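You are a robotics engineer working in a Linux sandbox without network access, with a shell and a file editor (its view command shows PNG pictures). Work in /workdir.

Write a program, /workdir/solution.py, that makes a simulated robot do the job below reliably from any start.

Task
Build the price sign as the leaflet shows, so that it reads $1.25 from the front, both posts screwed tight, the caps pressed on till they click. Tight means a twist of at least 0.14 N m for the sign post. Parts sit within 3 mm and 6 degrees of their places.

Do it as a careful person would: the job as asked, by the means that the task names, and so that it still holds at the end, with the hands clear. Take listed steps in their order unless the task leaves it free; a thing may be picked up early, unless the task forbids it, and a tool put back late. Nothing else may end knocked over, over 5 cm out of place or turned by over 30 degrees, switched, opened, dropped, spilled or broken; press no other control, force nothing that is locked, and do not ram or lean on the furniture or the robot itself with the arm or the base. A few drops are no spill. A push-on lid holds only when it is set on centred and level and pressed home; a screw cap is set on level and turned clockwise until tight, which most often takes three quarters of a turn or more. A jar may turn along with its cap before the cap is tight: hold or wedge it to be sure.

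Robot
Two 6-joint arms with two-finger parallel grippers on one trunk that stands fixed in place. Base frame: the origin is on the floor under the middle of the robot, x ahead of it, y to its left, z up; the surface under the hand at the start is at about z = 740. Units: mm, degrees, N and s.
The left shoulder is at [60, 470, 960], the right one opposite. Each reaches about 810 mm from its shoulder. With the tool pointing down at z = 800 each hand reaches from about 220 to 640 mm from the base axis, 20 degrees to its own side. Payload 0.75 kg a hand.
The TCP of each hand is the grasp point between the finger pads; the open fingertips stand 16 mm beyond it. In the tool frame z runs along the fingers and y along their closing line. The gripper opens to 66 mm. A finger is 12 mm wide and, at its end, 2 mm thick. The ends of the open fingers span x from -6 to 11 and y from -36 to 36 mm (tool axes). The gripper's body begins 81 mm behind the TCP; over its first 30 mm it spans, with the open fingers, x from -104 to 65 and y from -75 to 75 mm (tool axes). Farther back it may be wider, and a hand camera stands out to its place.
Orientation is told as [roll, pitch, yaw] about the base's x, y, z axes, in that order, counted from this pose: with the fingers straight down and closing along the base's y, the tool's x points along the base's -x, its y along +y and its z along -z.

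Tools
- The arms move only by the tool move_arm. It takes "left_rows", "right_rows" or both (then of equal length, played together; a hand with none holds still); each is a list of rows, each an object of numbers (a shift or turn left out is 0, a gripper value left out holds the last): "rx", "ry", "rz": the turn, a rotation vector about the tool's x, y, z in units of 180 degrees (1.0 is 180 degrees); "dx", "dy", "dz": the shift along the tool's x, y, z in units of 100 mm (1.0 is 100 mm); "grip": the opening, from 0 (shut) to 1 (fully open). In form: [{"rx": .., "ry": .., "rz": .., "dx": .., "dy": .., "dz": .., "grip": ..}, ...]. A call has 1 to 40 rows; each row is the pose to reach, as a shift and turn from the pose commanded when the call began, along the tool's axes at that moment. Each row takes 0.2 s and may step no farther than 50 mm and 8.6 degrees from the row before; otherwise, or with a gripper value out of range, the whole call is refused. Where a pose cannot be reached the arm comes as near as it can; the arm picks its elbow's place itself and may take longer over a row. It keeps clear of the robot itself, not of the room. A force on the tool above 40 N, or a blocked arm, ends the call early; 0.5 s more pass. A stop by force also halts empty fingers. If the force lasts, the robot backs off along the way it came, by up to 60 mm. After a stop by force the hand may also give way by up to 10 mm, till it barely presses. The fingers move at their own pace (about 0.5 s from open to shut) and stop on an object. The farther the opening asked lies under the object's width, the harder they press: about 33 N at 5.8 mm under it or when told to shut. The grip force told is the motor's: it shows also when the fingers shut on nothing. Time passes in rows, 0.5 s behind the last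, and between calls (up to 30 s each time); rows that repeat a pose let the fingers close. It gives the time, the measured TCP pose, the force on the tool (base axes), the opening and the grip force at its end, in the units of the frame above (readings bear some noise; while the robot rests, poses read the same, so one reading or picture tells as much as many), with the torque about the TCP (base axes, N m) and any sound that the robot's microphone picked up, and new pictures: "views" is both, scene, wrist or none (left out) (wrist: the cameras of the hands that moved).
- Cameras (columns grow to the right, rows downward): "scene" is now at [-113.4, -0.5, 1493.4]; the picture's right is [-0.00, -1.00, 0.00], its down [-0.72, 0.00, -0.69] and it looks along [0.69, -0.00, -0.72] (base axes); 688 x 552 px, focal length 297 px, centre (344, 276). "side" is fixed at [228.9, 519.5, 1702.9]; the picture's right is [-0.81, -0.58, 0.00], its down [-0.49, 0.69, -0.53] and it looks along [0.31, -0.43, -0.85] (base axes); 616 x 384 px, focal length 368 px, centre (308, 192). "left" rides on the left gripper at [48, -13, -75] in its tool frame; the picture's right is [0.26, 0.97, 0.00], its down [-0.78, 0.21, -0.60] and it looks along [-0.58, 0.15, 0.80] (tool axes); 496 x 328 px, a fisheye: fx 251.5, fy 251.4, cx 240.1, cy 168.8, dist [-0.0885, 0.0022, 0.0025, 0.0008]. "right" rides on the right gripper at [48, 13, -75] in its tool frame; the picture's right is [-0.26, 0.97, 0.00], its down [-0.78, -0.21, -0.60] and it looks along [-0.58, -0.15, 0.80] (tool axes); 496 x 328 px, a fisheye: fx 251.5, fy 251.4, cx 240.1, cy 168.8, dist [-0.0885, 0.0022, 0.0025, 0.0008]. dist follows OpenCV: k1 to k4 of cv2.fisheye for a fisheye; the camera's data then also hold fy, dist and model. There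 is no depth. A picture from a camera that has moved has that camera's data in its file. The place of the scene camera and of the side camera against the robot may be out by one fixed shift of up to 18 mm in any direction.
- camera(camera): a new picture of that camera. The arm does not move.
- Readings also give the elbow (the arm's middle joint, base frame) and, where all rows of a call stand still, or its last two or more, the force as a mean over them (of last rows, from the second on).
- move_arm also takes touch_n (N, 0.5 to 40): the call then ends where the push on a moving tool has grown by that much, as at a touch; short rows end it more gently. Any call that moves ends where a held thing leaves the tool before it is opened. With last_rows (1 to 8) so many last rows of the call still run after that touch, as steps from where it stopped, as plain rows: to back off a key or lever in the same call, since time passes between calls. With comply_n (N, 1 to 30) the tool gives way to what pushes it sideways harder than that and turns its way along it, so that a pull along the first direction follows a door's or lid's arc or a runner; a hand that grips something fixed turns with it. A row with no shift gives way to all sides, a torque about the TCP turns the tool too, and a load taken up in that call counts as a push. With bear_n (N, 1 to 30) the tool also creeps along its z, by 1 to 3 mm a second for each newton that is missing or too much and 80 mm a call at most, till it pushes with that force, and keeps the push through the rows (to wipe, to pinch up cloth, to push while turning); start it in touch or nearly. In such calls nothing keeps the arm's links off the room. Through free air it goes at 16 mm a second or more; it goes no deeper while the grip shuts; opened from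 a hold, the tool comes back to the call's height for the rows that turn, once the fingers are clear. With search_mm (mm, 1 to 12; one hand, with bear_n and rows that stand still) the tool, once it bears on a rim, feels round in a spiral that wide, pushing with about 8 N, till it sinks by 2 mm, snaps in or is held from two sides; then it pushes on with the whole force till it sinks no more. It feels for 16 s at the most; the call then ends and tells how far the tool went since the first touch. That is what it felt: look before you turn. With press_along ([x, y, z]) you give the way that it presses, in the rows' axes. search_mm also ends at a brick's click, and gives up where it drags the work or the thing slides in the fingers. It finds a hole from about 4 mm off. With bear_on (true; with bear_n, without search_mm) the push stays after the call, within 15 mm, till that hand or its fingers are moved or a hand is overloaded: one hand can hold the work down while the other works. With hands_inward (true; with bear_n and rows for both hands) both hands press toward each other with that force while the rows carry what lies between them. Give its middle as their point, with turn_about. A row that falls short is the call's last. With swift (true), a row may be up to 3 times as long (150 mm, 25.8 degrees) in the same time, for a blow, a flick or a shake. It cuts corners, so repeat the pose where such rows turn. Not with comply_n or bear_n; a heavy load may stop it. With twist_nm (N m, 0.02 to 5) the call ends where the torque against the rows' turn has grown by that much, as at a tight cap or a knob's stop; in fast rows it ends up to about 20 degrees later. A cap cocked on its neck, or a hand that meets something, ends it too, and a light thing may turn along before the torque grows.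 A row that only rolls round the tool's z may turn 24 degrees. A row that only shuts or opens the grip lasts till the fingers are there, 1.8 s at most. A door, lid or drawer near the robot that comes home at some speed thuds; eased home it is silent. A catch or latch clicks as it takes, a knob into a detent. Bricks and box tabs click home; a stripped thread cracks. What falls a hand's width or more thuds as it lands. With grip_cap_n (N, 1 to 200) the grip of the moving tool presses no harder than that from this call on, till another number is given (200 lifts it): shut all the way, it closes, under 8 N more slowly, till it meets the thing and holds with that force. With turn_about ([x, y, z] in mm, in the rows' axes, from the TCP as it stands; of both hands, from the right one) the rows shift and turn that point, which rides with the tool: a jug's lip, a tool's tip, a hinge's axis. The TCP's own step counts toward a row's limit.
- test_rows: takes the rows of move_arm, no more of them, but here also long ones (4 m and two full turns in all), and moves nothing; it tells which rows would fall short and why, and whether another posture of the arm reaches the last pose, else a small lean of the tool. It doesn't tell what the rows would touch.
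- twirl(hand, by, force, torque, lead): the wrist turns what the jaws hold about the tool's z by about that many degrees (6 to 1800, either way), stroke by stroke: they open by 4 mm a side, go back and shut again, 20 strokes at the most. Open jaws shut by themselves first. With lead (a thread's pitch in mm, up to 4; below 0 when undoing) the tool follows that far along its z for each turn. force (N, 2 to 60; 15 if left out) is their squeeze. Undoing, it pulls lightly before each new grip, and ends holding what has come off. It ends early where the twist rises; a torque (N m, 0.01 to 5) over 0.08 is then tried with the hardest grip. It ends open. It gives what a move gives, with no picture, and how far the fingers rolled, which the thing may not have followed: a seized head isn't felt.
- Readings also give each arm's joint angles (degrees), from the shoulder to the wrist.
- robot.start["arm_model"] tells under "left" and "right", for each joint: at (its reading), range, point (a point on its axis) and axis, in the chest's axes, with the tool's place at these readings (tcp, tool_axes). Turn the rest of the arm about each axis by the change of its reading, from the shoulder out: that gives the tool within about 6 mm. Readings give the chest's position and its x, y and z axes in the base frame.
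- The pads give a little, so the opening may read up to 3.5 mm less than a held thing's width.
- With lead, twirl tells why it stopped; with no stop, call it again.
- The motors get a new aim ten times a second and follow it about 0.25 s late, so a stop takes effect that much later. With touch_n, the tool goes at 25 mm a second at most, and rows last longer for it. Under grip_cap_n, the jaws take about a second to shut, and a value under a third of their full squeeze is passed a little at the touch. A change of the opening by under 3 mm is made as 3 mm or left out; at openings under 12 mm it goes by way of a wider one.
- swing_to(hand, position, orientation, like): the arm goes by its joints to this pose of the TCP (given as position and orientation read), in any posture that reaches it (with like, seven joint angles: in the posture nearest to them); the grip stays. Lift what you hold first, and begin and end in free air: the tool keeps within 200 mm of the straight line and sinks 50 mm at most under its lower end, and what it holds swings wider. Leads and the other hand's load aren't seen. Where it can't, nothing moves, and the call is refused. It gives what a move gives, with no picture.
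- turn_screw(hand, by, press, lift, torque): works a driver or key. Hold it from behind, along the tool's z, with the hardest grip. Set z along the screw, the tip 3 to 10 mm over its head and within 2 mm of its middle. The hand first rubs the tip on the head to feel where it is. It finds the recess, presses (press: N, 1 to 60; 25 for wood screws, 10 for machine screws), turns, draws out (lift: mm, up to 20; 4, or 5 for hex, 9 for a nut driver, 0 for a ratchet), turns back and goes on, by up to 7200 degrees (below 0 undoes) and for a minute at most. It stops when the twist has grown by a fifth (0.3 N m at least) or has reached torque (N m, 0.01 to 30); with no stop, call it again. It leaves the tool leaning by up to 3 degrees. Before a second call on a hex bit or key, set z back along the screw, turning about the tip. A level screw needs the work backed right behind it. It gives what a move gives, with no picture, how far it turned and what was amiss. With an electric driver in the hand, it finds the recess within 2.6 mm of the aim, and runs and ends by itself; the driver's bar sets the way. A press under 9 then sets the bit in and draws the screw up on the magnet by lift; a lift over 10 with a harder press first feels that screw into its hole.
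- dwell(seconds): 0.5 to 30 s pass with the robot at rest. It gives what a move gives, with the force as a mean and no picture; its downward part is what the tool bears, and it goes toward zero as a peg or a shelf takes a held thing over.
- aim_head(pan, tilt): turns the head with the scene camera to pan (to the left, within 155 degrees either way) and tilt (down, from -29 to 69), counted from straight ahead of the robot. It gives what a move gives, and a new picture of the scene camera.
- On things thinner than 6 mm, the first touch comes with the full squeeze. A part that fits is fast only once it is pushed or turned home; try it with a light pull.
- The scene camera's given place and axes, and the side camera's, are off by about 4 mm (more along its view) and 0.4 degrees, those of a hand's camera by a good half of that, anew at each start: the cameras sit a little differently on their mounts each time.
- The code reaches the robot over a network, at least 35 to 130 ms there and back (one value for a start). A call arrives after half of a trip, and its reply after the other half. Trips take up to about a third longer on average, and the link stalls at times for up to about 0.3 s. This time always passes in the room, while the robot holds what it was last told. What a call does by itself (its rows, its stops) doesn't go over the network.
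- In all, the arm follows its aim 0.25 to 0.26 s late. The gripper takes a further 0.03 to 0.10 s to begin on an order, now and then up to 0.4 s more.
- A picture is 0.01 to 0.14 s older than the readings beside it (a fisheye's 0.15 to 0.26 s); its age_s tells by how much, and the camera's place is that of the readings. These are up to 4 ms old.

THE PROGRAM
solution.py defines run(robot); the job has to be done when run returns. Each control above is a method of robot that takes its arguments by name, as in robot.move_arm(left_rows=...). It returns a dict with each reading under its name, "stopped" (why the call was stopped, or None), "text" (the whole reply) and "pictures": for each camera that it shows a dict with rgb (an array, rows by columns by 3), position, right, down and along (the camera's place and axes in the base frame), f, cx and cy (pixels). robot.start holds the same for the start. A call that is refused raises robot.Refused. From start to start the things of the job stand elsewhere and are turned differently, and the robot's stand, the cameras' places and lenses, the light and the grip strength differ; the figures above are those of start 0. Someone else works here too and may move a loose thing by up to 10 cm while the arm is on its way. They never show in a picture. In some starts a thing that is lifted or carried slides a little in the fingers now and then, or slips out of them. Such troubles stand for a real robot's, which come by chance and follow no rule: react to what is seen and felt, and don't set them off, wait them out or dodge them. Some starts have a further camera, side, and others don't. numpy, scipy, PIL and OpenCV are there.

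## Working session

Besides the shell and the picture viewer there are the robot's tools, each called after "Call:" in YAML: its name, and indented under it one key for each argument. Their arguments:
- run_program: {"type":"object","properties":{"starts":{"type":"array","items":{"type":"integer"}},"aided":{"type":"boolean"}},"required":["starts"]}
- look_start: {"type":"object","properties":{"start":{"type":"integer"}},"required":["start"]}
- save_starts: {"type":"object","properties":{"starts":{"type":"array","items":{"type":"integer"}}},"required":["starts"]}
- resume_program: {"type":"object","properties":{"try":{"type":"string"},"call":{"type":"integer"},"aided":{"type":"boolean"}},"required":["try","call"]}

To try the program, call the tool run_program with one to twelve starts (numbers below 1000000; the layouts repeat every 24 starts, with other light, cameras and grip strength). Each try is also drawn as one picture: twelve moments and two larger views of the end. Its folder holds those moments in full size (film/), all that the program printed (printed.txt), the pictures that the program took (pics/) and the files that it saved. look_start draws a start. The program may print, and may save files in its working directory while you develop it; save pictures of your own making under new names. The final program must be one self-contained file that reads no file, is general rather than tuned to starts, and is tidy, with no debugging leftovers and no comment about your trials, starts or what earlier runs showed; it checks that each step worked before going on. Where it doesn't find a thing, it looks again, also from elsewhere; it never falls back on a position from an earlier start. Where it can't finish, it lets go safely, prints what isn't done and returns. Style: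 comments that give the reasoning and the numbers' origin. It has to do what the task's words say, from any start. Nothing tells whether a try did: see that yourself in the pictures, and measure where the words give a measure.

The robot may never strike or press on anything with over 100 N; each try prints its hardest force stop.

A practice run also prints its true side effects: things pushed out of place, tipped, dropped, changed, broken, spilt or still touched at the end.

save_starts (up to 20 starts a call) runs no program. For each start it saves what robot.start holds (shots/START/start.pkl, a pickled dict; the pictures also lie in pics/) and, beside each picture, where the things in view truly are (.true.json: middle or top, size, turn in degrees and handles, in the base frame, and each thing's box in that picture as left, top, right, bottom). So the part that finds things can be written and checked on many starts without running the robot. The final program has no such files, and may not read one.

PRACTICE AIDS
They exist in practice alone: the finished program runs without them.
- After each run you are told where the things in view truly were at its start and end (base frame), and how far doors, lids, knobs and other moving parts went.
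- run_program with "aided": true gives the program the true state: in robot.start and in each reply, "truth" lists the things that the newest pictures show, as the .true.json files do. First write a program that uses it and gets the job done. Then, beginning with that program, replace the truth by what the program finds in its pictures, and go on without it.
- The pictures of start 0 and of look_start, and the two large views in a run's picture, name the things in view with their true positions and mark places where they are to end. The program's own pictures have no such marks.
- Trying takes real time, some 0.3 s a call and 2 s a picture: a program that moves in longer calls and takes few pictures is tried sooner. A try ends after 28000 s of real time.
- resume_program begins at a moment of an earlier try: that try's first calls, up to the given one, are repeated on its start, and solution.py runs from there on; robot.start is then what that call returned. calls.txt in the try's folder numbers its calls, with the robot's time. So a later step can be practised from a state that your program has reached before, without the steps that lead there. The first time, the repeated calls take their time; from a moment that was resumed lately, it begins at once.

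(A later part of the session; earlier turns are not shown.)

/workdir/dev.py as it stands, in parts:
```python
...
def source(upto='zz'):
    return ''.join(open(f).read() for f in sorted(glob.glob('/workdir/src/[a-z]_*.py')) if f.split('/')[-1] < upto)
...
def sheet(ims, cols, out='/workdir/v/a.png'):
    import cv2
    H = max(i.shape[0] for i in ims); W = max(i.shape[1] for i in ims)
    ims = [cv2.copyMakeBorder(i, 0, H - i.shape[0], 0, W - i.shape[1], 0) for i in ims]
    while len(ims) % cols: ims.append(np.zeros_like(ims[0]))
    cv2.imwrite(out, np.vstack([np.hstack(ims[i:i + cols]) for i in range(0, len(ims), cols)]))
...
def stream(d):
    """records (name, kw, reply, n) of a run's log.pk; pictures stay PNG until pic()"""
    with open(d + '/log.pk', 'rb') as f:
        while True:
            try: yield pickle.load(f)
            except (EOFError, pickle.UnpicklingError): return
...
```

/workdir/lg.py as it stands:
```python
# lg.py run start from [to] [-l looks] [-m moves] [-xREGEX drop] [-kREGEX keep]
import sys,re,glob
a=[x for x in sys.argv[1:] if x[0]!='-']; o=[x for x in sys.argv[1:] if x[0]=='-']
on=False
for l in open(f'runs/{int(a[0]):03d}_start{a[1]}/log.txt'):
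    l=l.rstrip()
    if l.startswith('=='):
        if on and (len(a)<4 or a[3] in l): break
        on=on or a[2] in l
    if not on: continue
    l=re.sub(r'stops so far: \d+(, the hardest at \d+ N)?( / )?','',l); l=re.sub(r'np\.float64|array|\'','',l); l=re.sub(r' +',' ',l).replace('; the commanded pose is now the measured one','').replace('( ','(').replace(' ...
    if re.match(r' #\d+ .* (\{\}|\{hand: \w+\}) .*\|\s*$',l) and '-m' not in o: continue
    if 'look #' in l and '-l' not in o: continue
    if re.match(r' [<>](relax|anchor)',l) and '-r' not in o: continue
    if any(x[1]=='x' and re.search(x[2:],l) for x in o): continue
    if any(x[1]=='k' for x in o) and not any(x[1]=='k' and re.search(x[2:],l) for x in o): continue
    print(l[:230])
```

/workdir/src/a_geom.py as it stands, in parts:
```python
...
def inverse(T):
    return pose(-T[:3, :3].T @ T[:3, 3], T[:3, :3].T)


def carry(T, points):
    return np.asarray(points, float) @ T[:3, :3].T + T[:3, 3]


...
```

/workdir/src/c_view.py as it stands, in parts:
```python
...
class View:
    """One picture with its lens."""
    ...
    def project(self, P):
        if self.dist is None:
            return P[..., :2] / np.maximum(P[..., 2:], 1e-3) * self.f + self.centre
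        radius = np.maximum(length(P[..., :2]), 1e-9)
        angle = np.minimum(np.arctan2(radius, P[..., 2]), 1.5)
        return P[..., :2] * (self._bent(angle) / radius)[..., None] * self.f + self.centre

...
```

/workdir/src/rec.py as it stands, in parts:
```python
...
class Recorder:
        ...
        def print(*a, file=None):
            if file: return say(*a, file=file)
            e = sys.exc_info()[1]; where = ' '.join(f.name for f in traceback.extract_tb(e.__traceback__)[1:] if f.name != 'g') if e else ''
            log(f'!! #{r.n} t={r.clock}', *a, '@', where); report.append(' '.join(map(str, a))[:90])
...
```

```bash
cd /workdir && python lg.py 16 34 "the grooved rail" "cap" -l | grep -n "" | sed -n '/== the grooved rail/,$p' | head -24 | cut -c1-220; echo; python lg.py 16 25 "tile '\$'" | head -12 | cut -c1-330; grep -n "stopped\|blocked" runs/016_start25/log.txt | cut -c1-420 | head -5; cat t41.py
```

```text
160:== the grooved rail #562 t=799.1 cpu=140
161: <search #564 t=803.8 (cap, True, est [473. 388. 749.5] true@564 [471.0, 385.0, 751.0] yaw 94.0 tilt 0)
162: >peer #564 t=803.8 [473. 388. 740.]
163: look #567 l: Trail 0.91/88 d2.3, foot 0.94/45 d8.7, base 0.18/81 d0.8, tile 0.29/11 d3.0, tile 0.81/38 d7.1, tile 0.80/17 d4.3, pt 0.78/32 d0.2, cap 0.25/17 d1.5, cap 0.83/18 d6.5
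164: <search #567 t=806.7 (base, False, )
165: >peer #567 t=806.7 [473.15 381.6 740. ]
166: look #570 l: stand 0.98/35 d1.0, head 0.88/16 d0.3, cap 0.94/16 d1.3, cap 0.26/17 d0.8
167: <search #570 t=813.9 (base, False, )
168: >peer #570 t=813.9 [473.7 381.31 739.99]
169: look #573 l: stand 0.98/68 d1.5, head 0.76/122 d0.1, foot 0.80/56 d0.8, cap 0.94/16 d0.9, cap 0.38/16 d1.0
170: <search #573 t=819.5 (base, False, )
171: >peer #573 t=819.5 [352.97 115.01 740. ]
172: look #576 l: rack 0.78/107 d6.6, Grail 0.90/207 d3.2
173: >take #576 t=825.6 (left, grooved rail, ([0., 0., 11.]), 0, 15, est [316.1 -41.4 751.1] true@576 [319.0, -40.0, 751.0] yaw 135.0 tilt 0)
174: look #579 l: rack 0.86/235 d3.5, Grail 0.91/195 d1.8, tile 0.88/28 d0.1, tile 0.80/43 d3.0
175: look #582 l: rack 0.82/156 d0.6, Grail 0.86/234 d0.6, tile 0.81/37 d0.4, tile 0.72/22 d0.3
176: <clasp #585 t=838.3 (grooved rail, 21.6, 31.8)
177: look #588 l: rack 0.81/109 d0.7, Grail* 0.91/160 d0.9, tile 0.85/32 d0.6
178: <take #588 t=840.9 (21.6, [1.46 -0.76 0.69 -0.93 0.24 0.35])
179: <watch #590 t=858.2 (([-37.96, -22.44, 71.46]), ([0.67, 0.38, -0.64]))
180: look #592 l: Grail* 0.82/158 d1.3, cap 1.00/17 d3.2, cap 1.00/17 d3.1
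181: look #593 r: Grail* 0.89/173 d2.1
182: >enter #594 t=860.9 left grooved rail 32.0 5
183: look #596 l: Grail* 0.84/161 d0.6, cap 1.00/14 d1.2, cap 1.00/17 d1.6

== the tile $ #465 t=740.6 cpu=93
 >take #465 t=740.6 (right, tile, ([0., 0., 66.]), 90, 32, est [588.6 -259.6 779.8] true@465 [588.0, -266.0, 780.0] yaw -90.0 tilt 0)
 <clasp #475 t=754.4 (tile, 34.8, 28.9)
 <take #478 t=757.2 (34.8, [-0.41 -0.12 -0.23 -0.07 -0.76 0.44])
 #481 t=771.2 move_arm left {} -> p[255.0, 294.3, 936.7] F[1.6, -0.5, -3.4] T[-0.11, 0.04, -0.23] w65.9 | the left upper arm leant on something, up to 42 N / hardest press of base, trunk or arm so far: 36 N / stopped in row 13 (le
 #482 t=772.1 swing_to left {hand: left} -> p[255.2, 294.3, 936.8] F[-0.6, 2.7, -0.7] T[-0.02, -0.01, -0.05] w65.9 | the left upper arm leant on something, up to 13 N / hardest press of base, trunk or arm so far: 36 N / 
!! #482 t=772.1 the tile $: the left arm was stopped on its way @ slot_tile bring watch
 >get_clear #482 t=772.1 []
 #483 t=773.8 move_arm right {} -> p[270.3, 158.4, 996.4] F[-4.9, -17.8, -4.0] T[0.18, -0.13, 0.01] w34.8 | hardest press of base, trunk or arm so far: 36 N / 
 #484 t=774.9 dwell right {} -> p[270.5, 158.9, 996.8] F[-4.0, -16.8, -4.2] T[0.18, -0.12, -0.04] w34.8 | hardest press of base, trunk or arm so far: 36 N / 
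 >take #486 t=774.9 (right, tile, ([0., 0., 66.]), 90, 32, est [273.5 170.5 960.6] true@486 [272.0, 163.0, 959.0] yaw -26.0 tilt 2)
 #487 t=776.7 dwell right {} -> p[270.7, 159.1, 996.9] F[-4.3, -14.6, -3.3] T[0.15, -0.15, 0.01] w34.8 | hardest press of base, trunk or arm so far: 36 N / 
50:  #77 t=111.4 move_arm left {} -> p[601.0, 177.8, 773.1] F[0.4, 0.3, 1.1] T[0.21, 0.07, 0.1] w0.0 | stopped in row 5 (left hand): the held thing left the tool; the commanded pose is now the measured one
60:  #96 t=137.1 move_arm left {} -> p[531.7, 174.6, 772.9] F[-0.8, 0.4, -0.9] T[-0.03, -0.18, -0.03] w0.0 | stopped in row 3 (left hand): the held thing left the tool; the commanded pose is now the measured one
120:  #198 t=308.3 move_arm left {'twist_nm': 0.1} -> p[446.0, 84.2, 849.8] F[0.6, 0.1, -0.2] T[0.03, -0.03, -0.04] w11.8 | stopped in row 9 (left hand): the torque grew by the amount asked; the commanded pose is now the measured one
123: <roll #199 t=309.2 (-164, np.float64(9.2), 'stopped in row 9 (left hand): the torque grew by the amount asked; the commanded pose is now the measured one', array([447.25,  88.45, 848.57]), 11.8)
178:  #281 t=429.5 move_arm left {'twist_nm': 0.1} -> p[244.2, 185.2, 848.8] F[-2.0, 1.6, 0.1] T[-0.2, -0.13, -0.1] w11.8 | stopped in row 14 (left hand): the torque grew by the amount asked; the commanded pose is now the measured one
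import sys, cv2, numpy as np
from dev import sheet
d=sys.argv[1]; ims=[]
import glob
for n in sys.argv[2:]:
    f=glob.glob(f'runs/{d}/dbg/{int(n):04d}_*.jpg')[0]; im=cv2.imread(f); cv2.putText(im,f.split('/')[-1],(5,20),0,.7,(255,255,255),2); ims.append(im)
sheet(ims,2)
```

```bash
cd /workdir && cat > t49.py <<'E'
from dev import *; exec(source())
for name,kw,r,n in stream('runs/016_start25'):
    if name!='note' and 478<=n<=482: print(n,name,r['left_joint angles'],r['left_elbow'],r['right_joint angles'],r['right_elbow'],r['right_position']); 
    if name!='note' and n==481: print(r['text'][-700:]); print(len(kw['left_rows']))
    if n>482: break
E
python t49.py; grep -l "leant\|hardest press" runs/016*/log.txt; grep -h "leant" runs/01[3-7]*/log.txt | cut -c1-200 | head; python t41.py 016_start34 567 576; cat src/d_hand.py
```

```text
runs/016_start25/log.txt
  #481 t=771.2 move_arm left {} -> p[255.0, 294.3, 936.7] F[1.6, -0.5, -3.4] T[-0.11, 0.04, -0.23] w65.9 | the left upper arm leant on something, up to 42 N / hardest press of base, trunk or arm so fa
  #482 t=772.1 swing_to left {'hand': 'left'} -> p[255.2, 294.3, 936.8] F[-0.6, 2.7, -0.7] T[-0.02, -0.01, -0.05] w65.9 | the left upper arm leant on something, up to 13 N / hardest press of base, tru
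  #490 t=780.4 move_arm left {} -> p[229.4, 277.1, 922.6] F[-2.2, -1.4, -4.3] T[-0.11, 0.09, -0.22] w65.9 | the left upper arm leant on something, up to 40 N / hardest press of base, trunk or arm so f
  #491 t=781.3 swing_to left {'hand': 'left'} -> p[229.9, 276.7, 922.5] F[0.5, 2.7, 1.1] T[-0.11, 0.17, -0.1] w65.9 | the left upper arm leant on something, up to 10 N / hardest press of base, trunk o
# ---------------------------------------------------------------------------
# The gripper. A finger's points are (x, distance from its pad, z) in the tool's frame,
# triangulated from the hand cameras' pictures at several openings.
# ---------------------------------------------------------------------------

MOUNT = {"left": pose((48.0, -13.0, -75.0), rot_z(75.15) @ rot_x(-36.64)),
         "right": pose((48.0, 13.0, -75.0), rot_z(104.85) @ rot_x(-36.64))}
FULL_OPENING = 66.0
# Straight stretches of a finger's outline: from, to, outward direction.
FINGER_LINES = (((9.22, 3.52, 13.99), (17.89, 21.85, -28.78), (0.5, 0.7, 0.5)),
                ((9.57, 0.11, 16.99), (-0.41, 0.0, 16.71), (0.0, -1.0, 0.5)),
                ((-0.95, 0.0, 17.12), (-13.9, 3.59, -18.5), (-0.5, -1.0, 0.0)),
                ((-15.59, 4.06, -23.38), (-24.9, 6.68, -49.33), (-0.5, -1.0, 0.0)))
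FINGER_BLADE = ((9.6, 0, 17), (-0.6, 0, 17), (9, 2.3, 17), (-0.6, 2.3, 17), (20, 26, -38), (-20, 26, -38),
                (21, 4, -40), (-33, 8, -72), (21, 6, -72), (21, 27, -72), (-33, 27, -72))
FINGER_KNUCKLE = [(20 + 9.5 * np.cos(a), y, -51 + 9.5 * np.sin(a)) for a in np.arange(10) * np.pi / 5 for y in (5, 26)]


def finger_shape(side):
    shape, mirror = Shape(), np.array([1.0, side, 1.0])
    for a, b, out in FINGER_LINES:
        to_eye = unit(MOUNT["left"][:3, 3] * (1, 0, 1) - a)
        shape.line(a * mirror, b * mirror, (0.3 * unit(out) + to_eye) * mirror, (0.3 * unit(out) - to_eye) * mirror,
                   DARK)
    return shape


FINGER_OUTLINE = {side: finger_shape(side) for side in (-1, 1)}
FINGER_SOLID = {side: Shape().solid(np.array(FINGER_BLADE) * (1, side, 1), 8).solid(
    np.array(FINGER_KNUCKLE) * (1, side, 1), 12) for side in (-1, 1)}
# Behind the fingers: their bar, the motor, the bracket that stands out, and the wrist.
PALM_SOLID = (Shape().block((-25, 22), (-75, 75), (-111, -80), 12).block((-40, 20), (-20, 20), (-140, -85), 20)
              .block((-107, -40), (-26, 26), (-133, -92), 14).block((-32, 32), (-32, 32), (-228, -140), 20))
LENS_SOLID = Shape().block((-17, 17), (-17, 17), (-20, 8), 12)
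UPPER_ARM_SOLID = Shape().block((-35, 35), (-45, 45), (-30, 330), 30).block((0, 90), (-50, 50), (265, 335), 30)
FOREARM_SOLID = Shape().block((-28, 28), (-36, 36), (0, FOREARM + 20), 20)


def finger_solids(tool, opening):
    return [(FINGER_SOLID[side], tool @ pose((0, side * opening / 2, 0))) for side in (-1, 1)]


def hand_solids(hand, tool, opening):
    return finger_solids(tool, opening) + [(PALM_SOLID, tool), (LENS_SOLID, tool @ pose(MOUNT[hand][:3, 3]))]


def mask_fingers(view, mount, opening):
    """Takes the camera's own fingers, with a margin of about 3 pixels, out of the usable picture."""
    rows, columns = np.mgrid[0:view.height:2, 0:view.width:2]
    far = view.rays(np.c_[columns.ravel(), rows.ravel()] + 0.5) * 500
    hidden = np.zeros(len(far), bool)
    for shape, place in finger_solids(inverse(mount), opening):
        back = inverse(place)
        hidden |= shape.hides(back[:3, 3], carry(back, far), 0.3)
    hidden = cv2.dilate(hidden.reshape(rows.shape).astype(np.uint8), np.ones((3, 3), np.uint8))
    view.usable &= np.kron(hidden, np.ones((2, 2), np.uint8))[:view.height, :view.width] == 0

Traceback (most recent call last):
  File "/workdir/t49.py", line 3, in <module>
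    if name!='note' and 478<=n<=482: print(n,name,r['left_joint angles'],r['left_elbow'],r['right_joint angles'],r['right_elbow'],r['right_position']);
                                                  ~^^^^^^^^^^^^^^^^^^^^^
KeyError: 'left_joint angles'
```

View /workdir/v/a.png

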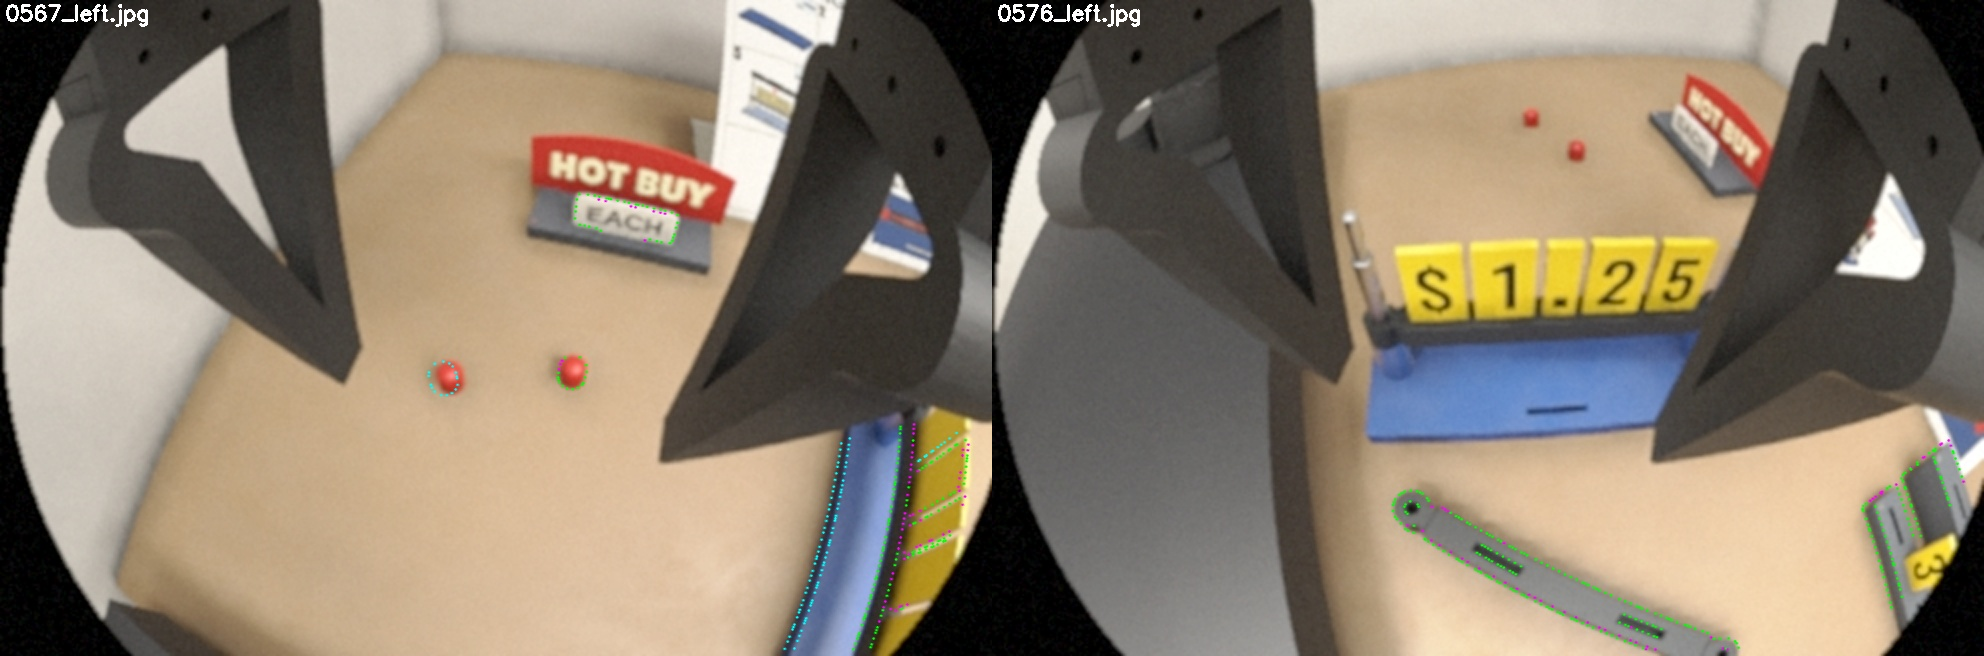

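```bash
cd /workdir && cat > t49.py <<'E'
from dev import *; exec(source())
for name,kw,r,n in stream('runs/016_start25'):
    if name not in('note','camera') and 478<=n<=491: print(n,name,r.get('left_joint angles'),r.get('left_elbow'),r.get('right_joint angles'),r.get('right_position')); 
    if name!='note' and n==481: print(r['text'][-500:]); print(len(kw['left_rows']))
    if n>491: break
import glob
for d in sorted(glob.glob('runs/016*')):
    Q=[(r['left_joint angles'],r['right_joint angles']) for name,kw,r,n in stream(d) if name not in ('note','camera') and 'left_joint angles' in r]
    Q=np.array(Q); print(d[-2:],'L',Q[:,0,[0,1,3]].min(0),Q[:,0,[0,1,3]].max(0),'R',Q[:,1,[0,1,3]].min(0),Q[:,1,[0,1,3]].max(0))
E
python t49.py; python - <<'E'
import pickle
s=pickle.load(open('/workdir/shots/0/start.pkl','rb')); print([ (j['range']) for j in s['arm_model']['left']['joints']] if 'joints' in s['arm_model']['left'] else s['arm_model']['left'])
E
```

```text
479 move_arm [11.1, -29.0, 0.0, 121.2, -0.2, 87.3, 10.8] [-32.0, 487.9, 1250.8] [26.2, 33.6, 0.0, 89.1, -28.6, 31.2, 49.8] [586.6, -265.9, 845.9]
480 move_arm [11.0, -29.1, 0.0, 121.4, -0.2, 87.3, 10.8] [-32.0, 487.9, 1250.8] [73.4, 45.7, 0.0, 41.1, -7.1, 60.9, 13.3] [270.4, 158.8, 976.8]
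481 move_arm [65.5, -32.5, 0.0, 159.3, -70.8, 33.6, 90.9] [13.9, 571.1, 1245.0] [73.4, 45.6, 0.0, 41.2, -7.1, 60.8, 13.3] [270.4, 158.6, 977.3]
.8, 13.3]
right_elbow: [133.0, -224.9, 1127.1]
left joints allow a turn about the tool's z of: [260.0, -80.0]
the left upper arm leant on something, up to 42 N
chest position: [0.3, -0.4, 960.1]
chest axes: [[1.0, -0.0001, -0.0001], [0.0001, 1.0, 0.0004], [0.0001, -0.0004, 1.0]]
head pan, tilt: [0.1, 48.0]
hardest press of base, trunk or arm so far: 36 N
stops so far: 1
stopped in row 13 (left hand): the arm was blocked (upper arm on something outside); the commanded pose is now the measured one
14
482 swing_to [65.5, -32.4, 0.0, 159.3, -71.0, 33.7, 90.9] [13.9, 571.1, 1245.0] [73.4, 45.6, 0.0, 41.2, -7.1, 60.8, 13.3] [270.4, 158.6, 977.3]
483 move_arm [65.5, -32.4, 0.0, 159.2, -71.1, 33.7, 91.0] [14.0, 570.0, 1245.0] [73.4, 47.4, 0.0, 33.7, -6.7, 67.1, 12.6] [270.3, 158.4, 996.4]
484 dwell [65.5, -32.4, 0.0, 159.2, -71.1, 33.7, 91.0] [14.0, 570.0, 1245.0] [73.4, 47.6, 0.0, 33.3, -6.7, 67.3, 12.6] [270.5, 158.9, 996.8]
487 dwell [65.5, -32.3, 0.0, 159.2, -71.1, 33.7, 91.0] [14.0, 570.0, 1245.0] [73.4, 47.7, 0.0, 33.2, -6.7, 67.4, 12.6] [270.7, 159.1, 996.9]
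489 move_arm [65.5, -32.3, 0.0, 159.2, -71.1, 33.7, 91.0] [14.0, 570.0, 1245.0] [73.0, 48.6, 0.0, 37.9, -6.0, 63.0, 12.6] [272.3, 161.2, 961.5]
490 move_arm [70.2, -32.3, 0.0, 162.3, -76.4, 29.0, 97.0] [22.9, 572.9, 1245.0] [73.0, 48.6, 0.0, 37.9, -6.0, 63.0, 12.6] [272.6, 160.7, 960.7]
491 swing_to [70.2, -32.1, 0.0, 162.3, -77.0, 29.0, 97.6] [23.1, 572.0, 1246.0] [73.0, 48.6, 0.0, 37.8, -6.0, 63.2, 12.6] [272.6, 160.4, 961.1]
24 L [ -9.8 -28.8  29.2] [ 65.3  62.  145.9] R [ 10.7 -29.   38. ] [ 84.3  53.  121.4]
25 L [  5.9 -32.5  39.5] [ 70.3  62.9 162.3] R [-38.9 -29.5  29.1] [ 88.4  50.2 121.6]
27 L [  6.4 -28.7  40.8] [ 63.7  63.2 161.7] R [-39.  -29.   35.4] [ 85.   62.2 121.2]
30 L [ -9.9 -31.3  38.8] [ 57.9  57.5 163.8] R [-28.4 -29.2  20.6] [ 84.5  64.  121.6]
32 L [-15.9 -32.2  42.5] [ 69.1  61.  149.1] R [ 10.7 -29.3  35.2] [ 88.   55.1 121.6]
34 L [  0.  -29.1  41.4] [ 94.4  58.1 154.1] R [-32.4 -28.9  38.7] [102.1  60.3 121.1]
36 L [  1.4 -30.8  47.1] [ 66.8  59.  162. ] R [-37.9 -28.9  36.6] [ 89.2  57.7 121.7]
38 L [-17.9 -31.7  27.6] [ 78.9  64.7 151.5] R [-34.9 -29.2  27. ] [ 78.6  59.4 121.6]
41 L [  3.7 -29.   46.3] [ 65.3  58.  143.1] R [-40.  -29.8  35.4] [ 93.1  50.2 122.5]
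42 L [ 10.8 -28.9  48.9] [ 65.3  61.1 146.4] R [-38.9 -28.9  33.6] [ 85.7  57.7 121.2]
45 L [  8.9 -32.3  39.9] [ 66.5  60.4 149.6] R [-40.6 -29.7  28.5] [ 86.6  59.1 121.3]
47 L [-14.2 -29.8  38.2] [ 69.8  56.5 141.3] R [ 10.  -29.4  37.2] [ 91.1  63.4 121.8]
{'at': [40.94, 8.78, 0.0, 86.93, 0.0, 85.19, 40.77], 'range': [[-175.0, 175.0], [-104.0, 70.0], [0.0, 0.0], [2.0, 178.0], [-175.0, 175.0], [-105.0, 126.0], [-175.0, 175.0]], 'point': [[60.0, 470.0, -48.1], [60.0, 470.0, 0.0], [60.0, 470.0, 0.0], [139.1, 401.4, 287.4], [289.4, 271.0, 267.5], [364.6, 205.8, 257.6], [363.3, 206.9, 152.8]], 'axis': [[0.0, 0.0, -1.0], [0.6552, 0.7554, 0.0], [0.0, 0.0, 0.0], [0.6552, 0.7554, 0.0], [-0.7517, 0.652, 0.0994], [0.6552, 0.7554, 0.0], [0.0118, -0.0102, 0.9999]], 'slides': [False, False, False, False, False, False, False], 'tcp': [362.3, 207.9, 57.8], 'tool_axes': [[-0.9999, 0.0022, 0.011], [0.0023, 0.9999, 0.0102], [-0.011, 0.0102, -0.9999]]}
```

View /workdir/start0/pics/000_side.png

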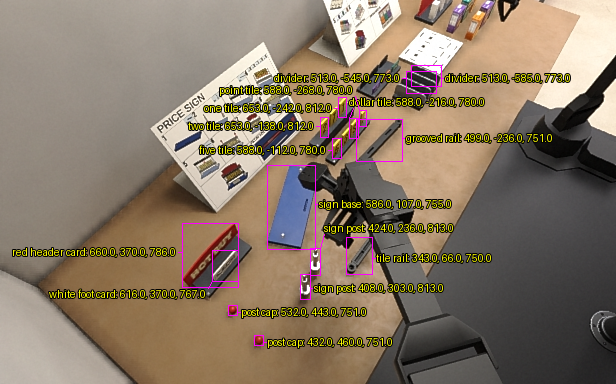

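```bash
cd /workdir && cat > t50.py <<'E'
from dev import *; exec(source())
import json
ims=[]
for s in (1,0,2):
    st=pickle.load(open(f'shots/{s}/start.pkl','rb')); tr=json.load(open(glob.glob(f'shots/{s}/pics/*scene.true.json')[0]))
    tr=tr if isinstance(tr,list) else tr.get('things',tr)
    print(s,[(t['name'],t['centre']) for t in tr if 'header' in t['name']])
    p=st['pictures']['scene']; v=View(p); im=np.ascontiguousarray(np.asarray(p['rgb'])[...,::-1]); im=cv2.resize(im,None,fx=2,fy=2)
    for y in (600,650,700,750,800):
        P=v.project(carry(inverse(v.given),[(x,y,740) for x in range(300,1000,40)]))
        for u in P: cv2.circle(im,tuple((u*2+.5).astype(int)),2,(0,0,255) if y==700 else (0,255,0),-1)
    ims.append(im[200:900,:640])
sheet(ims,3)
E
python t50.py
```

```text
1 [('red header card', [660.0, 320.0, 786.0])]
0 [('red header card', [660.0, 370.0, 786.0])]
2 [('red header card', [660.0, 320.0, 786.0])]
```

View /workdir/v/a.png

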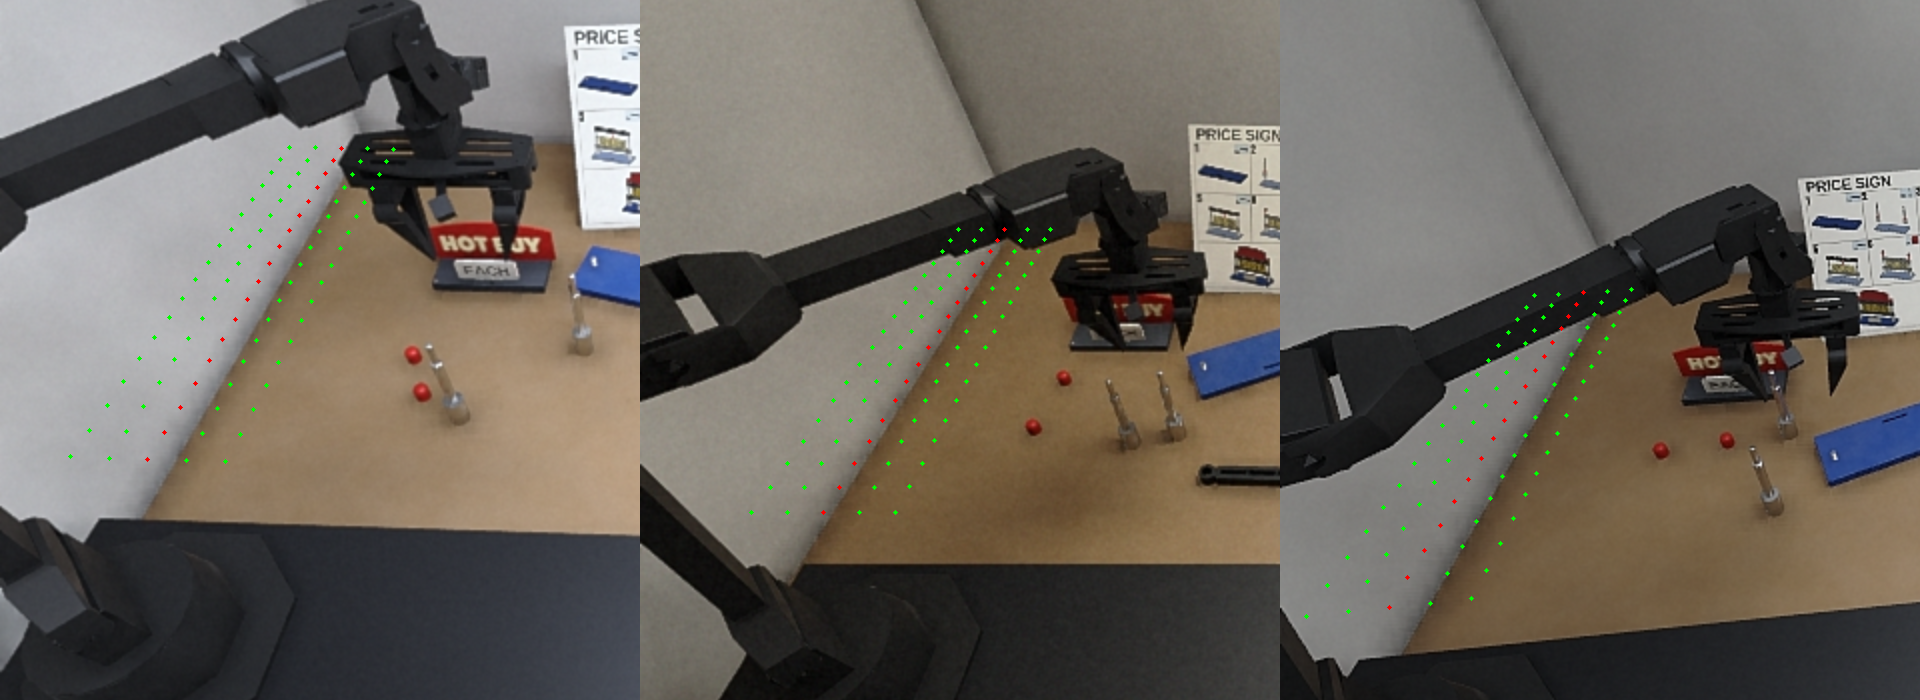

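```bash
cd /workdir && python lg.py 16 32 "tile '2'" -l | tail -22 | cut -c1-200; python lg.py 16 38 "header" -l | tail -22 | cut -c1-200
```

```text
 >peer #741 t=1088.0 [375.97 239.8 740. ]
 look #744 l: Trail 0.82/111 d1.8, tile 0.87/43 d0.2, cap 0.72/18 d0.6, cap 0.81/16 d0.3, post 0.82/46 d0.4, base 0.38/136 d1.3, tile 0.63/45 d0.4, pt 0.55/36 d0.2
 >peer #744 t=1091.9 [376.23 239.72 740. ]
 look #747 l: stand 0.91/103 d0.7, head 0.89/119 d0.9, Trail 0.80/178 d1.7, foot 1.00/57 d0.1, tile 0.81/42 d2.3, tile 0.75/36 d0.6, cap 0.81/16 d0.3, post 0.87/57 d0.6, post 0.73/66 d0.6, base 0.29/1
 >peer #747 t=1096.6 [376.1 239.49 739.99]
 look #750 l: head 0.88/41 d1.3, Trail 0.86/137 d1.0, foot 0.93/15 d0.3, tile 0.73/42 d2.0, tile 0.74/40 d0.7, cap 0.87/15 d0.4, cap 0.72/17 d0.2, post 0.92/29 d0.1, stand 0.77/53 d8.9, tile 0.89/35 d
 >peer #750 t=1100.7 [380.27 128.25 801.33]
 look #753 l: head 0.79/107 d7.3, foot 1.00/57 d0.9, tile 0.82/56 d4.4, tile 0.88/35 d2.5, cap 1.00/13 d1.0, post 0.77/61 d2.3, post 0.81/37 d1.2, base 0.40/172 d1.0, stand 0.89/99 d0.7, Trail 0.79/17
 look #755 l: stand 0.91/101 d0.5, head 0.82/102 d0.2, Trail 0.85/177 d0.2, foot 1.00/57 d0.1, tile 0.74/55 d0.4, tile 0.90/32 d0.2, post 0.83/54 d0.3, post 0.80/40 d0.4, base 0.31/171 d0.6, pt 0.67/4
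 look #756 r:
 <is_home #756 t=1107.0 (tile, np.False_, [-0.16 -0.41 -3.26 4.25 1.75 -0.70], est [379.6 125.1 834. ] true@756 [378.0, 131.0, 838.0] yaw -30.0 tilt 3)
!! #756 t=1107.0 the tile 2: no grip on the tile suits @ slot_tile fetch_for fetch
 >get_clear #756 t=1107.0 []
 look #758 l: stand 0.89/99 d0.3, head 0.81/104 d0.1, Trail 0.86/172 d0.1, Grail 0.87/129 d1.6, foot 1.00/55 d0.1, tile 0.75/55 d0.3, tile 0.89/32 d0.0, post 0.84/53 d0.1, post 0.76/41 d0.3, base 0.27
 look #759 r:
 >peer #759 t=1109.2 [380.34 128.92 801.76]
 look #762 l: stand 0.96/102 d2.5, head 0.80/109 d0.3, Trail 0.89/176 d0.3, Grail 0.87/130 d0.5, foot 1.00/51 d0.1, tile 0.78/56 d0.1, tile 0.92/33 d0.1, cap 1.00/15 d0.2, post 0.83/61 d0.3, post 0.73
 look #764 l: stand 0.93/102 d0.2, head 0.80/110 d0.1, Trail 0.91/175 d0.1, Grail 0.86/131 d0.3, foot 1.00/54 d0.0, tile 0.80/56 d0.1, tile 0.93/33 d0.1, pt 0.81/43 d1.4, cap 0.97/15 d0.1, post 0.87/6
 look #765 r:
 <is_home #765 t=1114.3 (tile, np.False_, [-0.17 -0.50 -2.87 4.09 1.95 -1.28], est [379.3 125.2 834.8] true@765 [378.0, 131.0, 838.0] yaw -30.0 tilt 3)
!! #765 t=1114.3 the tile 2: no grip on the tile suits @ slot_tile fetch_for fetch
FAILED the tile 2
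 File "solution.py", line 2189, in enter
 self.check_hold(arm, self.other(arm))
 ~~~~~~~~~~~~~~~^^^^^^^^^^^^^^^^^^^^^^
 File "solution.py", line 2672, in g
 out = f(self, a, *x, **k)
 File "solution.py", line 1857, in check_hold
 self.confirm(arm.held, arm, *eyes)
 ~~~~~~~~~~~~^^^^^^^^^^^^^^^^^^^^^^
 File "solution.py", line 1787, in confirm
 if self.look(*arms).get(part, 0.0) < SEEN:
 ~~~~~~~~~^^^^^^^
 File "solution.py", line 1508, in look
 self.call("dwell", seconds=0.5) # the pictures are a quarter of a second old
 ~~~~~~~~~^^^^^^^^^^^^^^^^^^^^^^
 File "solution.py", line 945, in call
 return self.read(getattr(self.robot, name)(**arguments))
 ~~~~~~~~~~~~~~~~~~~~~~~~~^^^^^^^^^^^^^
 File "solution.py", line 2591, in g
 if s.clock > s.limit: raise TimeUp()
 ^^^^^^^^^^^^^^
<run_path>.TimeUp
```

```bash
cd /workdir && python lg.py 16 32 "tile '2'" -l | head -32 | cut -c1-220; python lg.py 16 38 "header" -l | head -24 | cut -c1-200
```

```text
== the tile 2 #682 t=996.2 cpu=149
 >take #682 t=996.2 (right, tile, ([0., 0., 66.]), 90, 38, est [648.1 -198.1 812.4] true@682 [653.0, -188.0, 812.0] yaw -90.0 tilt 0)
 look #685 r: rack 0.99/269 d0.6, tile 0.95/25 d0.2, tile 0.97/83 d0.9, tile 0.98/95 d0.5
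 look #688 r: rack 1.00/266 d0.3, tile 1.00/28 d0.1, tile 0.93/90 d0.7, tile 0.94/84 d0.4
 <clasp #692 t=1011.5 (tile, 35.0, 33.1)
 look #695 r: rack 0.99/200 d0.6, tile* 0.97/101 d3.2, tile 0.99/110 d0.3
 <take #695 t=1014.3 (35.0, [-0.11 -0.05 0.70 -0.86 -1.16 1.04])
 <watch #696 t=1020.5 (([-62.3, 135.99, 97.01]), ([0.2, -0.74, -0.65]))
 look #698 r: Trail 0.92/15 d5.8, foot 0.89/25 d4.6, tile* 0.98/102 d0.4, post 0.95/74 d4.0, post 0.46/27 d3.2
 look #699 l: stand 1.00/47 d0.3, head 0.85/42 d0.3, foot 0.97/27 d0.1, tile 0.70/65 d1.5, pt 0.90/50 d1.1, post 0.79/67 d1.6, post 0.92/78 d0.5, base 0.16/77 d1.4, Trail 0.86/201 d2.0, tile 0.49/92 d1.2, tile* 0.17/86 d
 >enter #700 t=1026.3 right tile 14.0 6
 look #702 r: stand 0.95/47 d1.4, head 0.88/30 d0.2, foot 0.98/16 d0.1, tile* 0.98/100 d0.3, cap 0.00/25 d0.0
 look #703 l: stand 1.00/47 d0.1, head 0.87/41 d0.2, foot 0.97/28 d0.1, Grail 0.14/124 d0.7, tile* 0.62/79 d1.1
 check_hold #703 [4.26 -1.69 16.06 -0.56 -0.43 -0.51] sd [0.62 0.48 0.43] F [1.6, 1.9, 2.9] w 35.0
 slide #704 [1.31 -0.61 18.70 -0.22 4.03 -0.23] sd F [7.2, 15.1, -2.3] w 35.0
 slide #705 [1.31 -0.60 18.91 -0.22 4.03 -0.23] sd F [7.0, 14.6, -2.7] w 35.0
 slide #706 [2.38 0.29 16.61 0.19 4.06 -0.09] sd F [0.9, 2.7, 4.9] w 35.0
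 slide #707 [1.87 4.35 16.35 1.39 3.99 0.00] sd F [4.2, 4.9, 10.0] w 35.0
 look #709 r: stand 0.99/39 d0.6, head 0.87/34 d0.4, tile* 0.98/101 d2.4
 look #710 l: stand 0.97/47 d0.1, head 0.91/39 d0.1, foot 0.94/31 d0.0, tile* 0.55/79 d0.4
 check_hold #710 [3.18 2.16 16.41 -0.48 3.58 0.00] sd [0.66 0.50 0.42] F [2.6, 5.0, 9.4] w 35.0
 slide #711 [1.85 0.16 22.95 0.06 4.16 -0.48] sd F [8.1, 14.5, -2.6] w 34.7
 look #713 r: stand 1.00/40 d0.3, head 0.92/30 d0.2, tile* 0.99/101 d0.3
 look #714 l: stand 0.97/47 d0.0, head 0.92/40 d0.1, foot 0.94/31 d0.0, tile* 0.72/82 d0.7
 check_hold #714 [2.23 -0.26 22.56 -0.08 3.80 -0.66] sd [0.61 0.50 0.40] F [7.5, 13.2, -2.4] w 34.7
 slide #715 [-0.87 -0.77 16.88 -0.20 4.39 -0.22] sd F [-0.3, 1.2, 3.1] w 34.7
 slide #716 [-0.14 -0.14 15.37 0.09 4.25 -0.14] sd F [2.5, 3.0, 2.6] w 34.7
 slide #717 [0.22 0.13 8.30 0.10 4.18 -0.20] sd F [1.2, 4.0, 3.0] w 34.7
 look #719 r: stand 0.94/44 d0.1, head 0.92/26 d0.3, tile* 0.80/96 d3.7
 look #720 l: stand 1.00/46 d0.2, head 0.93/39 d0.1, foot 0.91/33 d0.0, tile* 0.32/83 d1.3
 check_hold #720 [0.53 4.06 8.83 4.46 3.83 -0.25] sd [0.68 0.55 0.53] F [1.0, 3.3, 3.8] w 34.7
 look #725 l: stand 1.00/46 d0.1, head 0.96/39 d0.1, foot 0.92/32 d0.0
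== the header card #855 t=1176.1 cpu=155
 >take #855 t=1176.1 (left, header card, ([0., 0., 71.]), 180, -30, est [665.9 370.3 784.5] true@855 [660.0, 370.0, 786.0] yaw -90.0 tilt 0)
 look #858 l: stand 0.96/170 d1.6, head 0.72/163 d0.7, base 0.14/111 d0.5, foot 0.82/86 d1.9
 look #861 l: stand 0.92/92 d0.6, head 0.73/175 d1.0, foot 0.80/50 d0.3
 <clasp #865 t=1194.7 (header card, 3.1, 32.9)
 look #868 l: stand 1.00/66 d1.1, head* 0.73/79 d8.2, foot 0.70/39 d1.0
 <take #868 t=1197.4 (2.9, [-1.60 0.61 1.80 -3.10 -4.39 -0.69])
 <watch #872 t=1219.2 (([19.13, -75.39, 82.77]), ([-0.2, 0.74, -0.64]))
 look #874 l: head* 0.80/77 d0.9
 look #875 r: head* 0.95/131 d10.5
 >enter #876 t=1222.5 left header card 11.0 6
 look #878 l: stand 1.00/16 d3.4, head* 0.89/76 d1.2
 look #879 r: head* 0.94/170 d2.9
 check_hold #879 [0.79 -0.16 13.70 0.24 0.29 0.29] sd [1.14 0.62 1.10] F [-0.8, -1.4, 2.9] w 2.9
 slide #880 [0.30 -0.44 15.42 -0.30 0.11 0.29] sd F [5.1, -9.5, 0.8] w 2.9
 slide #881 [0.86 1.31 15.39 0.12 -0.13 0.04] sd F [5.0, -8.2, -1.1] w 2.9
 slide #882 [0.62 0.86 13.09 0.06 -0.21 0.37] sd F [0.3, -0.3, 3.9] w 2.9
 slide #883 [-0.64 -0.74 5.00 -0.02 0.17 -0.08] sd F [1.3, -0.1, 3.3] w 2.9
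 look #885 l: head* 0.89/74 d0.6
 look #886 r: head* 0.86/175 d1.0
 check_hold #886 [-0.39 -0.18 3.45 0.26 0.31 -0.06] sd [1.13 0.67 1.05] F [0.9, -0.3, 3.9] w 2.9
 look #892 l:
 look #893 r:
!! #893 t=1235.6 the header card: the header card is not where it was @ slot_header settle is_home confirm
```

```bash
cd /workdir && python - <<'E'
import cv2, glob
from dev import sheet
ims=[]
for d,n in (('32',699),('38',858),('32',88),('36',98)):
    f=glob.glob(f'runs/016_start{d}/dbg/{n:04d}_*.jpg')[0]; im=cv2.imread(f); cv2.putText(im,d+' '+f.split('/')[-1],(5,20),0,.7,(255,255,255),2); ims.append(im)
sheet(ims,2)
E
cat src/c_view.py
```

```text
# ---------------------------------------------------------------------------
# Pictures, and fitting shapes to the edges in them.
# ---------------------------------------------------------------------------

GAMMA = 2.2


def ramp(value, low, high):
    return np.clip((value - low) / (high - low), 0.0, 1.0)


def traits(rgb):
    """For each stuff a number that is high on it; ratios, so that the light's strength drops out."""
    r, g, b = rgb[..., 0], rgb[..., 1], rgb[..., 2]
    blue = (b - r) / (b + r + 20)
    dark = -np.log((r + g + b) / 3 + 12)
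    red = (r - np.maximum(g, b) - 0.7 * np.maximum(g - b, 0)) / (r + g + 20)  # near 0 on the table's wood
    return np.stack([blue, (np.minimum(r, g) - b) / (g + b + 20), red, dark, np.log(np.minimum(r, b) + 12),
                     0 * r, blue + 0.3 * dark], -1)


class View:
    """One picture with its lens."""

    def __init__(self, picture):
        self.rgb = np.asarray(picture["rgb"], np.float32)
        self.height, self.width = self.rgb.shape[:2]
        # The lens blurs light, not pixel values, so edges lie true only with the gamma taken out.
        self.light = cv2.GaussianBlur(self.rgb ** GAMMA, (0, 0), 0.6)
        self.f = np.array([picture["f"], picture.get("fy", picture["f"])])
        self.dist = picture.get("dist")
        self.centre = np.array([picture["cx"], picture["cy"]]) - (0.5 if self.dist is None else 0.0)
        u, _, v = np.linalg.svd(np.array([picture["right"], picture["down"], picture["along"]], float).T)
        self.given = pose(picture["position"], u @ v)
        self.likeness = None
        self.usable = np.zeros((self.height, self.width), bool)
        self.usable[3:-3, 3:-3] = True
        if self.dist is not None:
            rows, columns = np.mgrid[:self.height, :self.width]
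            self.usable &= np.hypot(columns - self.centre[0], rows - self.centre[1]) < 245  # the image circle

    def _bent(self, angle):
        return angle * np.polyval(np.r_[self.dist[::-1], 1.0], angle * angle)

    def project(self, P):
        if self.dist is None:
            return P[..., :2] / np.maximum(P[..., 2:], 1e-3) * self.f + self.centre
        radius = np.maximum(length(P[..., :2]), 1e-9)
        angle = np.minimum(np.arctan2(radius, P[..., 2]), 1.5)
        return P[..., :2] * (self._bent(angle) / radius)[..., None] * self.f + self.centre

    def rays(self, pixels):
        d = (np.asarray(pixels, float) - self.centre) / self.f
        if self.dist is None:
            return unit(np.concatenate([d, np.ones_like(d[..., :1])], -1))
        angles = np.linspace(0, 1.5, 600)
        angle = np.interp(length(d), self._bent(angles), angles)[..., None]
        return np.concatenate([unit(d) * np.sin(angle), np.cos(angle)], -1)

    def sees(self, pixels):
        u, v = np.round(pixels).astype(int).T
        inside = (u >= 0) & (u < self.width) & (v >= 0) & (v < self.height)
        return inside & self.usable[np.clip(v, 0, self.height - 1), np.clip(u, 0, self.width - 1)]

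    def sample(self, image, pixels):
        pixels = pixels.astype(np.float32)
        return cv2.remap(image, pixels[..., 0], pixels[..., 1], cv2.INTER_LINEAR, borderMode=cv2.BORDER_REPLICATE)


class Outline:
    """The edge samples of one shape as a view should show them, and the edges found across each."""

    def __init__(self, view, shape, place, hiders=(), spacing=3.0):
        """place and the hiders' places are poses in the camera's frame."""
        self.view = view
        found = shape.seen_from(inverse(place)[:3, 3])
        P = carry(place, found[:, :3])
        pixels = view.project(P)
        keep = (P[:, 2] > 5) & view.sees(pixels)
        for other, where in ((shape, place), *hiders):
            back = inverse(where)
            keep[keep] = ~other.hides(back[:3, 3], carry(back, P[keep]), -0.25 if other is shape else 0.4)
        along = view.project(P + found[:, 3:6] @ place[:3, :3].T * 0.1) - pixels
        keep &= length(along) * 10 * length(P) / view.f[0] > 0.2  # an edge seen end-on has no direction
        # One sample to a cell, as close neighbours tell the same.
        index = np.flatnonzero(keep)
        index = index[np.argsort(found[index, 10], kind="stable")]
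        cells = np.floor(pixels[index] / spacing).astype(int)
        index = index[np.unique(cells[:, 0] * 4096 + cells[:, 1], return_index=True)[1]]
        found, P, self.pixels, along = found[index], P[index], pixels[index], unit(along[index])
        normal = np.c_[along[:, 1], -along[:, 0]]
        outward = view.project(P + found[:, 6:9] @ place[:3, :3].T * 0.1) - self.pixels
        self.normal = normal * np.where(np.sum(normal * outward, 1) < 0, -1, 1)[:, None]
        self.points, self.stuff, self.kind = found[:, :3], found[:, 9].astype(int), found[:, 10].astype(int)
        # Pixels along the normal for each mm and degree that the shape moves in its own axes.
        slope = np.stack([np.sum((view.project(P + axis * 0.1) - self.pixels) * self.normal, 1) * 10
                          for axis in place[:3, :3].T], 1)
        self.slope = np.c_[slope, np.radians(np.cross(self.points, slope))]

    def search(self, reach):
        """For each sample the four likeliest edges within reach pixels: offsets and weights."""
        n, view = len(self.pixels), self.view
        self.offsets, self.weights = np.zeros((n, 4)), np.zeros((n, 4))
        if not n:
            return self
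        steps = np.arange(-reach - 2.5, reach + 2.6, 0.5)
        line = self.pixels[:, None] + steps[None, :, None] * self.normal[:, None]
        side = (self.normal[:, ::-1] * (1, -1))[:, None]
        light = sum(view.sample(view.light, line + k * side) for k in (-1.2, 0, 1.2)) / 3
        rise, colour = length(light[:, 2:] - light[:, :-2]), light ** (1 / GAMMA)
        before, middle, after = rise[:, 2:-4], rise[:, 3:-3], rise[:, 4:-2]
        inner, outer = colour[:, 1:-7], colour[:, 7:-1]
        contrast = length(colour[:, 5:-3] - colour[:, 3:-5]) / np.sqrt(3)
        curve = np.minimum(before - 2 * middle + after, -1e-6)
        offsets = steps[4:-4] + np.clip((before - after) / (4 * curve), -0.25, 0.25)
        weights = ramp(contrast / np.sqrt((inner + outer).mean(2) / 2 + 25), 0.12, 0.7)
        weights *= (middle >= before) & (middle > after) & view.sees(line[:, 4:-4].reshape(-1, 2)).reshape(n, -1)
        weights *= self._agreement(inner, outer)
        best = np.argsort(-weights, axis=1)[:, :4]
        self.offsets, self.weights = np.take_along_axis(offsets, best, 1), np.take_along_axis(weights, best, 1)
        return self

    def found(self):
        """The share of the samples that lie on an edge. Creases, which the light may hide, count less;
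        a long thing that fits but for its ends lies elsewhere."""
        counts = np.where(self.kind == 0, 1.0, 0.2)
        hit = ramp((self.weights * (np.abs(self.offsets) < 1.0)).max(1), 0.05, 0.25)
        share, ends = hit @ counts / max(counts.sum(), 1.0), counts * (unit(self.slope[:, :3])[:, 0] ** 2 > 0.4)
        return float(min(share, hit @ ends / ends.sum() + 0.25) if ends.sum() > 8 else share)

    def _agreement(self, inner, outer):
        """How well the colours on both sides of an edge suit the sample's stuff and kind."""
        stuff, kind = self.stuff[:, None], self.kind[:, None]
        inside, outside = traits(inner), traits(outer)
        own_in, own_out = (np.take_along_axis(t, stuff[..., None], 2)[..., 0] for t in (inside, outside))
        # Per stuff: the trait's value from which it is that stuff, and its drop at a clear outline.
        start = np.array([0.0, 0.25, 0.06, -5.0, 4.0, -9.0, -1.75])[stuff]
        width = np.array([0.12, 0.15, 0.08, 0.35, 0.4, 1.0, 0.12])[stuff]
        drop = np.array([0.12, 0.15, 0.1, 0.25, 0.2, 1.0, 0.1])[stuff]
        is_in, is_out = ramp(own_in, start, start + width), ramp(own_out, start, start + width)
        outline = np.where(stuff == CHROME, 0.7, is_in * (0.15 + 0.85 * ramp(own_in - own_out, 0.2 * drop, drop)))
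        crease = 0.5 * is_in * is_out
        hole = is_in * ramp(outside[..., DARK] - inside[..., DARK], 0.05, 0.25)
        return np.choose(kind, [outline, crease, hole])


CLUTTER = 0.08  # the weight of "no edge of mine is here"
EDGE_NOISE = 0.9  # pixels; about twice an edge's scatter, as neighbouring samples err alike


def edge_likelihood(offsets, weights, moved, sigma):
    return weights * np.exp(-0.5 * ((offsets - moved[..., None]) / sigma) ** 2)


def settle(slope, offsets, weights, mean, spread, start, sigmas, noise):
    """Expectation-maximisation: the step x, drawn from (mean, spread), that puts the samples on edges.
    Gives x, its covariance and a score."""
    x, prior = start, np.linalg.inv(spread)
    for sigma in sigmas:
        like = edge_likelihood(offsets, weights, slope @ x, sigma)
        share = like / (CLUTTER + like.sum(1, keepdims=True)) / max(noise, sigma) ** 2
        firmness = prior + (slope * share.sum(1)[:, None]).T @ slope
        x = np.linalg.solve(firmness, prior @ mean + slope.T @ (share * offsets).sum(1))
    like = edge_likelihood(offsets, weights, slope @ x, sigmas[-1])
    # Neighbouring samples are not independent, so the evidence is counted at a third.
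    score = np.log1p(like.sum(1) / CLUTTER).sum() / 3 - 0.5 * (x - mean) @ prior @ (x - mean)
    return x, np.linalg.inv(firmness), score


def best_start(slope, offsets, weights, mean, spread, noise, tries=2500):
    """The best of many random steps from the prior, each of the most promising ones settled first."""
    rng = np.random.default_rng(0)
    steps = rng.standard_normal((tries, len(spread))) * rng.uniform(0.3, 1.3, (tries, 1))
    root = np.linalg.cholesky(spread)
    steps[0] = np.linalg.solve(root, -mean)
    penalty = 0.5 * np.sum(steps ** 2, 1)
    steps = mean + steps @ root.T
    few = rng.permutation(len(slope))[:160]
    like = edge_likelihood(offsets[few], weights[few], steps @ slope[few].T, 2.5).sum(2)
    scores = np.log1p(like / CLUTTER).sum(1) / 3 - penalty
    results = [settle(slope, offsets, weights, mean, spread, steps[i], (3, 2.5, 2, 1.5, 1.2, 1, 0.8, 0.8), noise)
               for i in {0, *np.argsort(-scores)[:12]}]
    return max(results, key=lambda result: result[2])[0]
```

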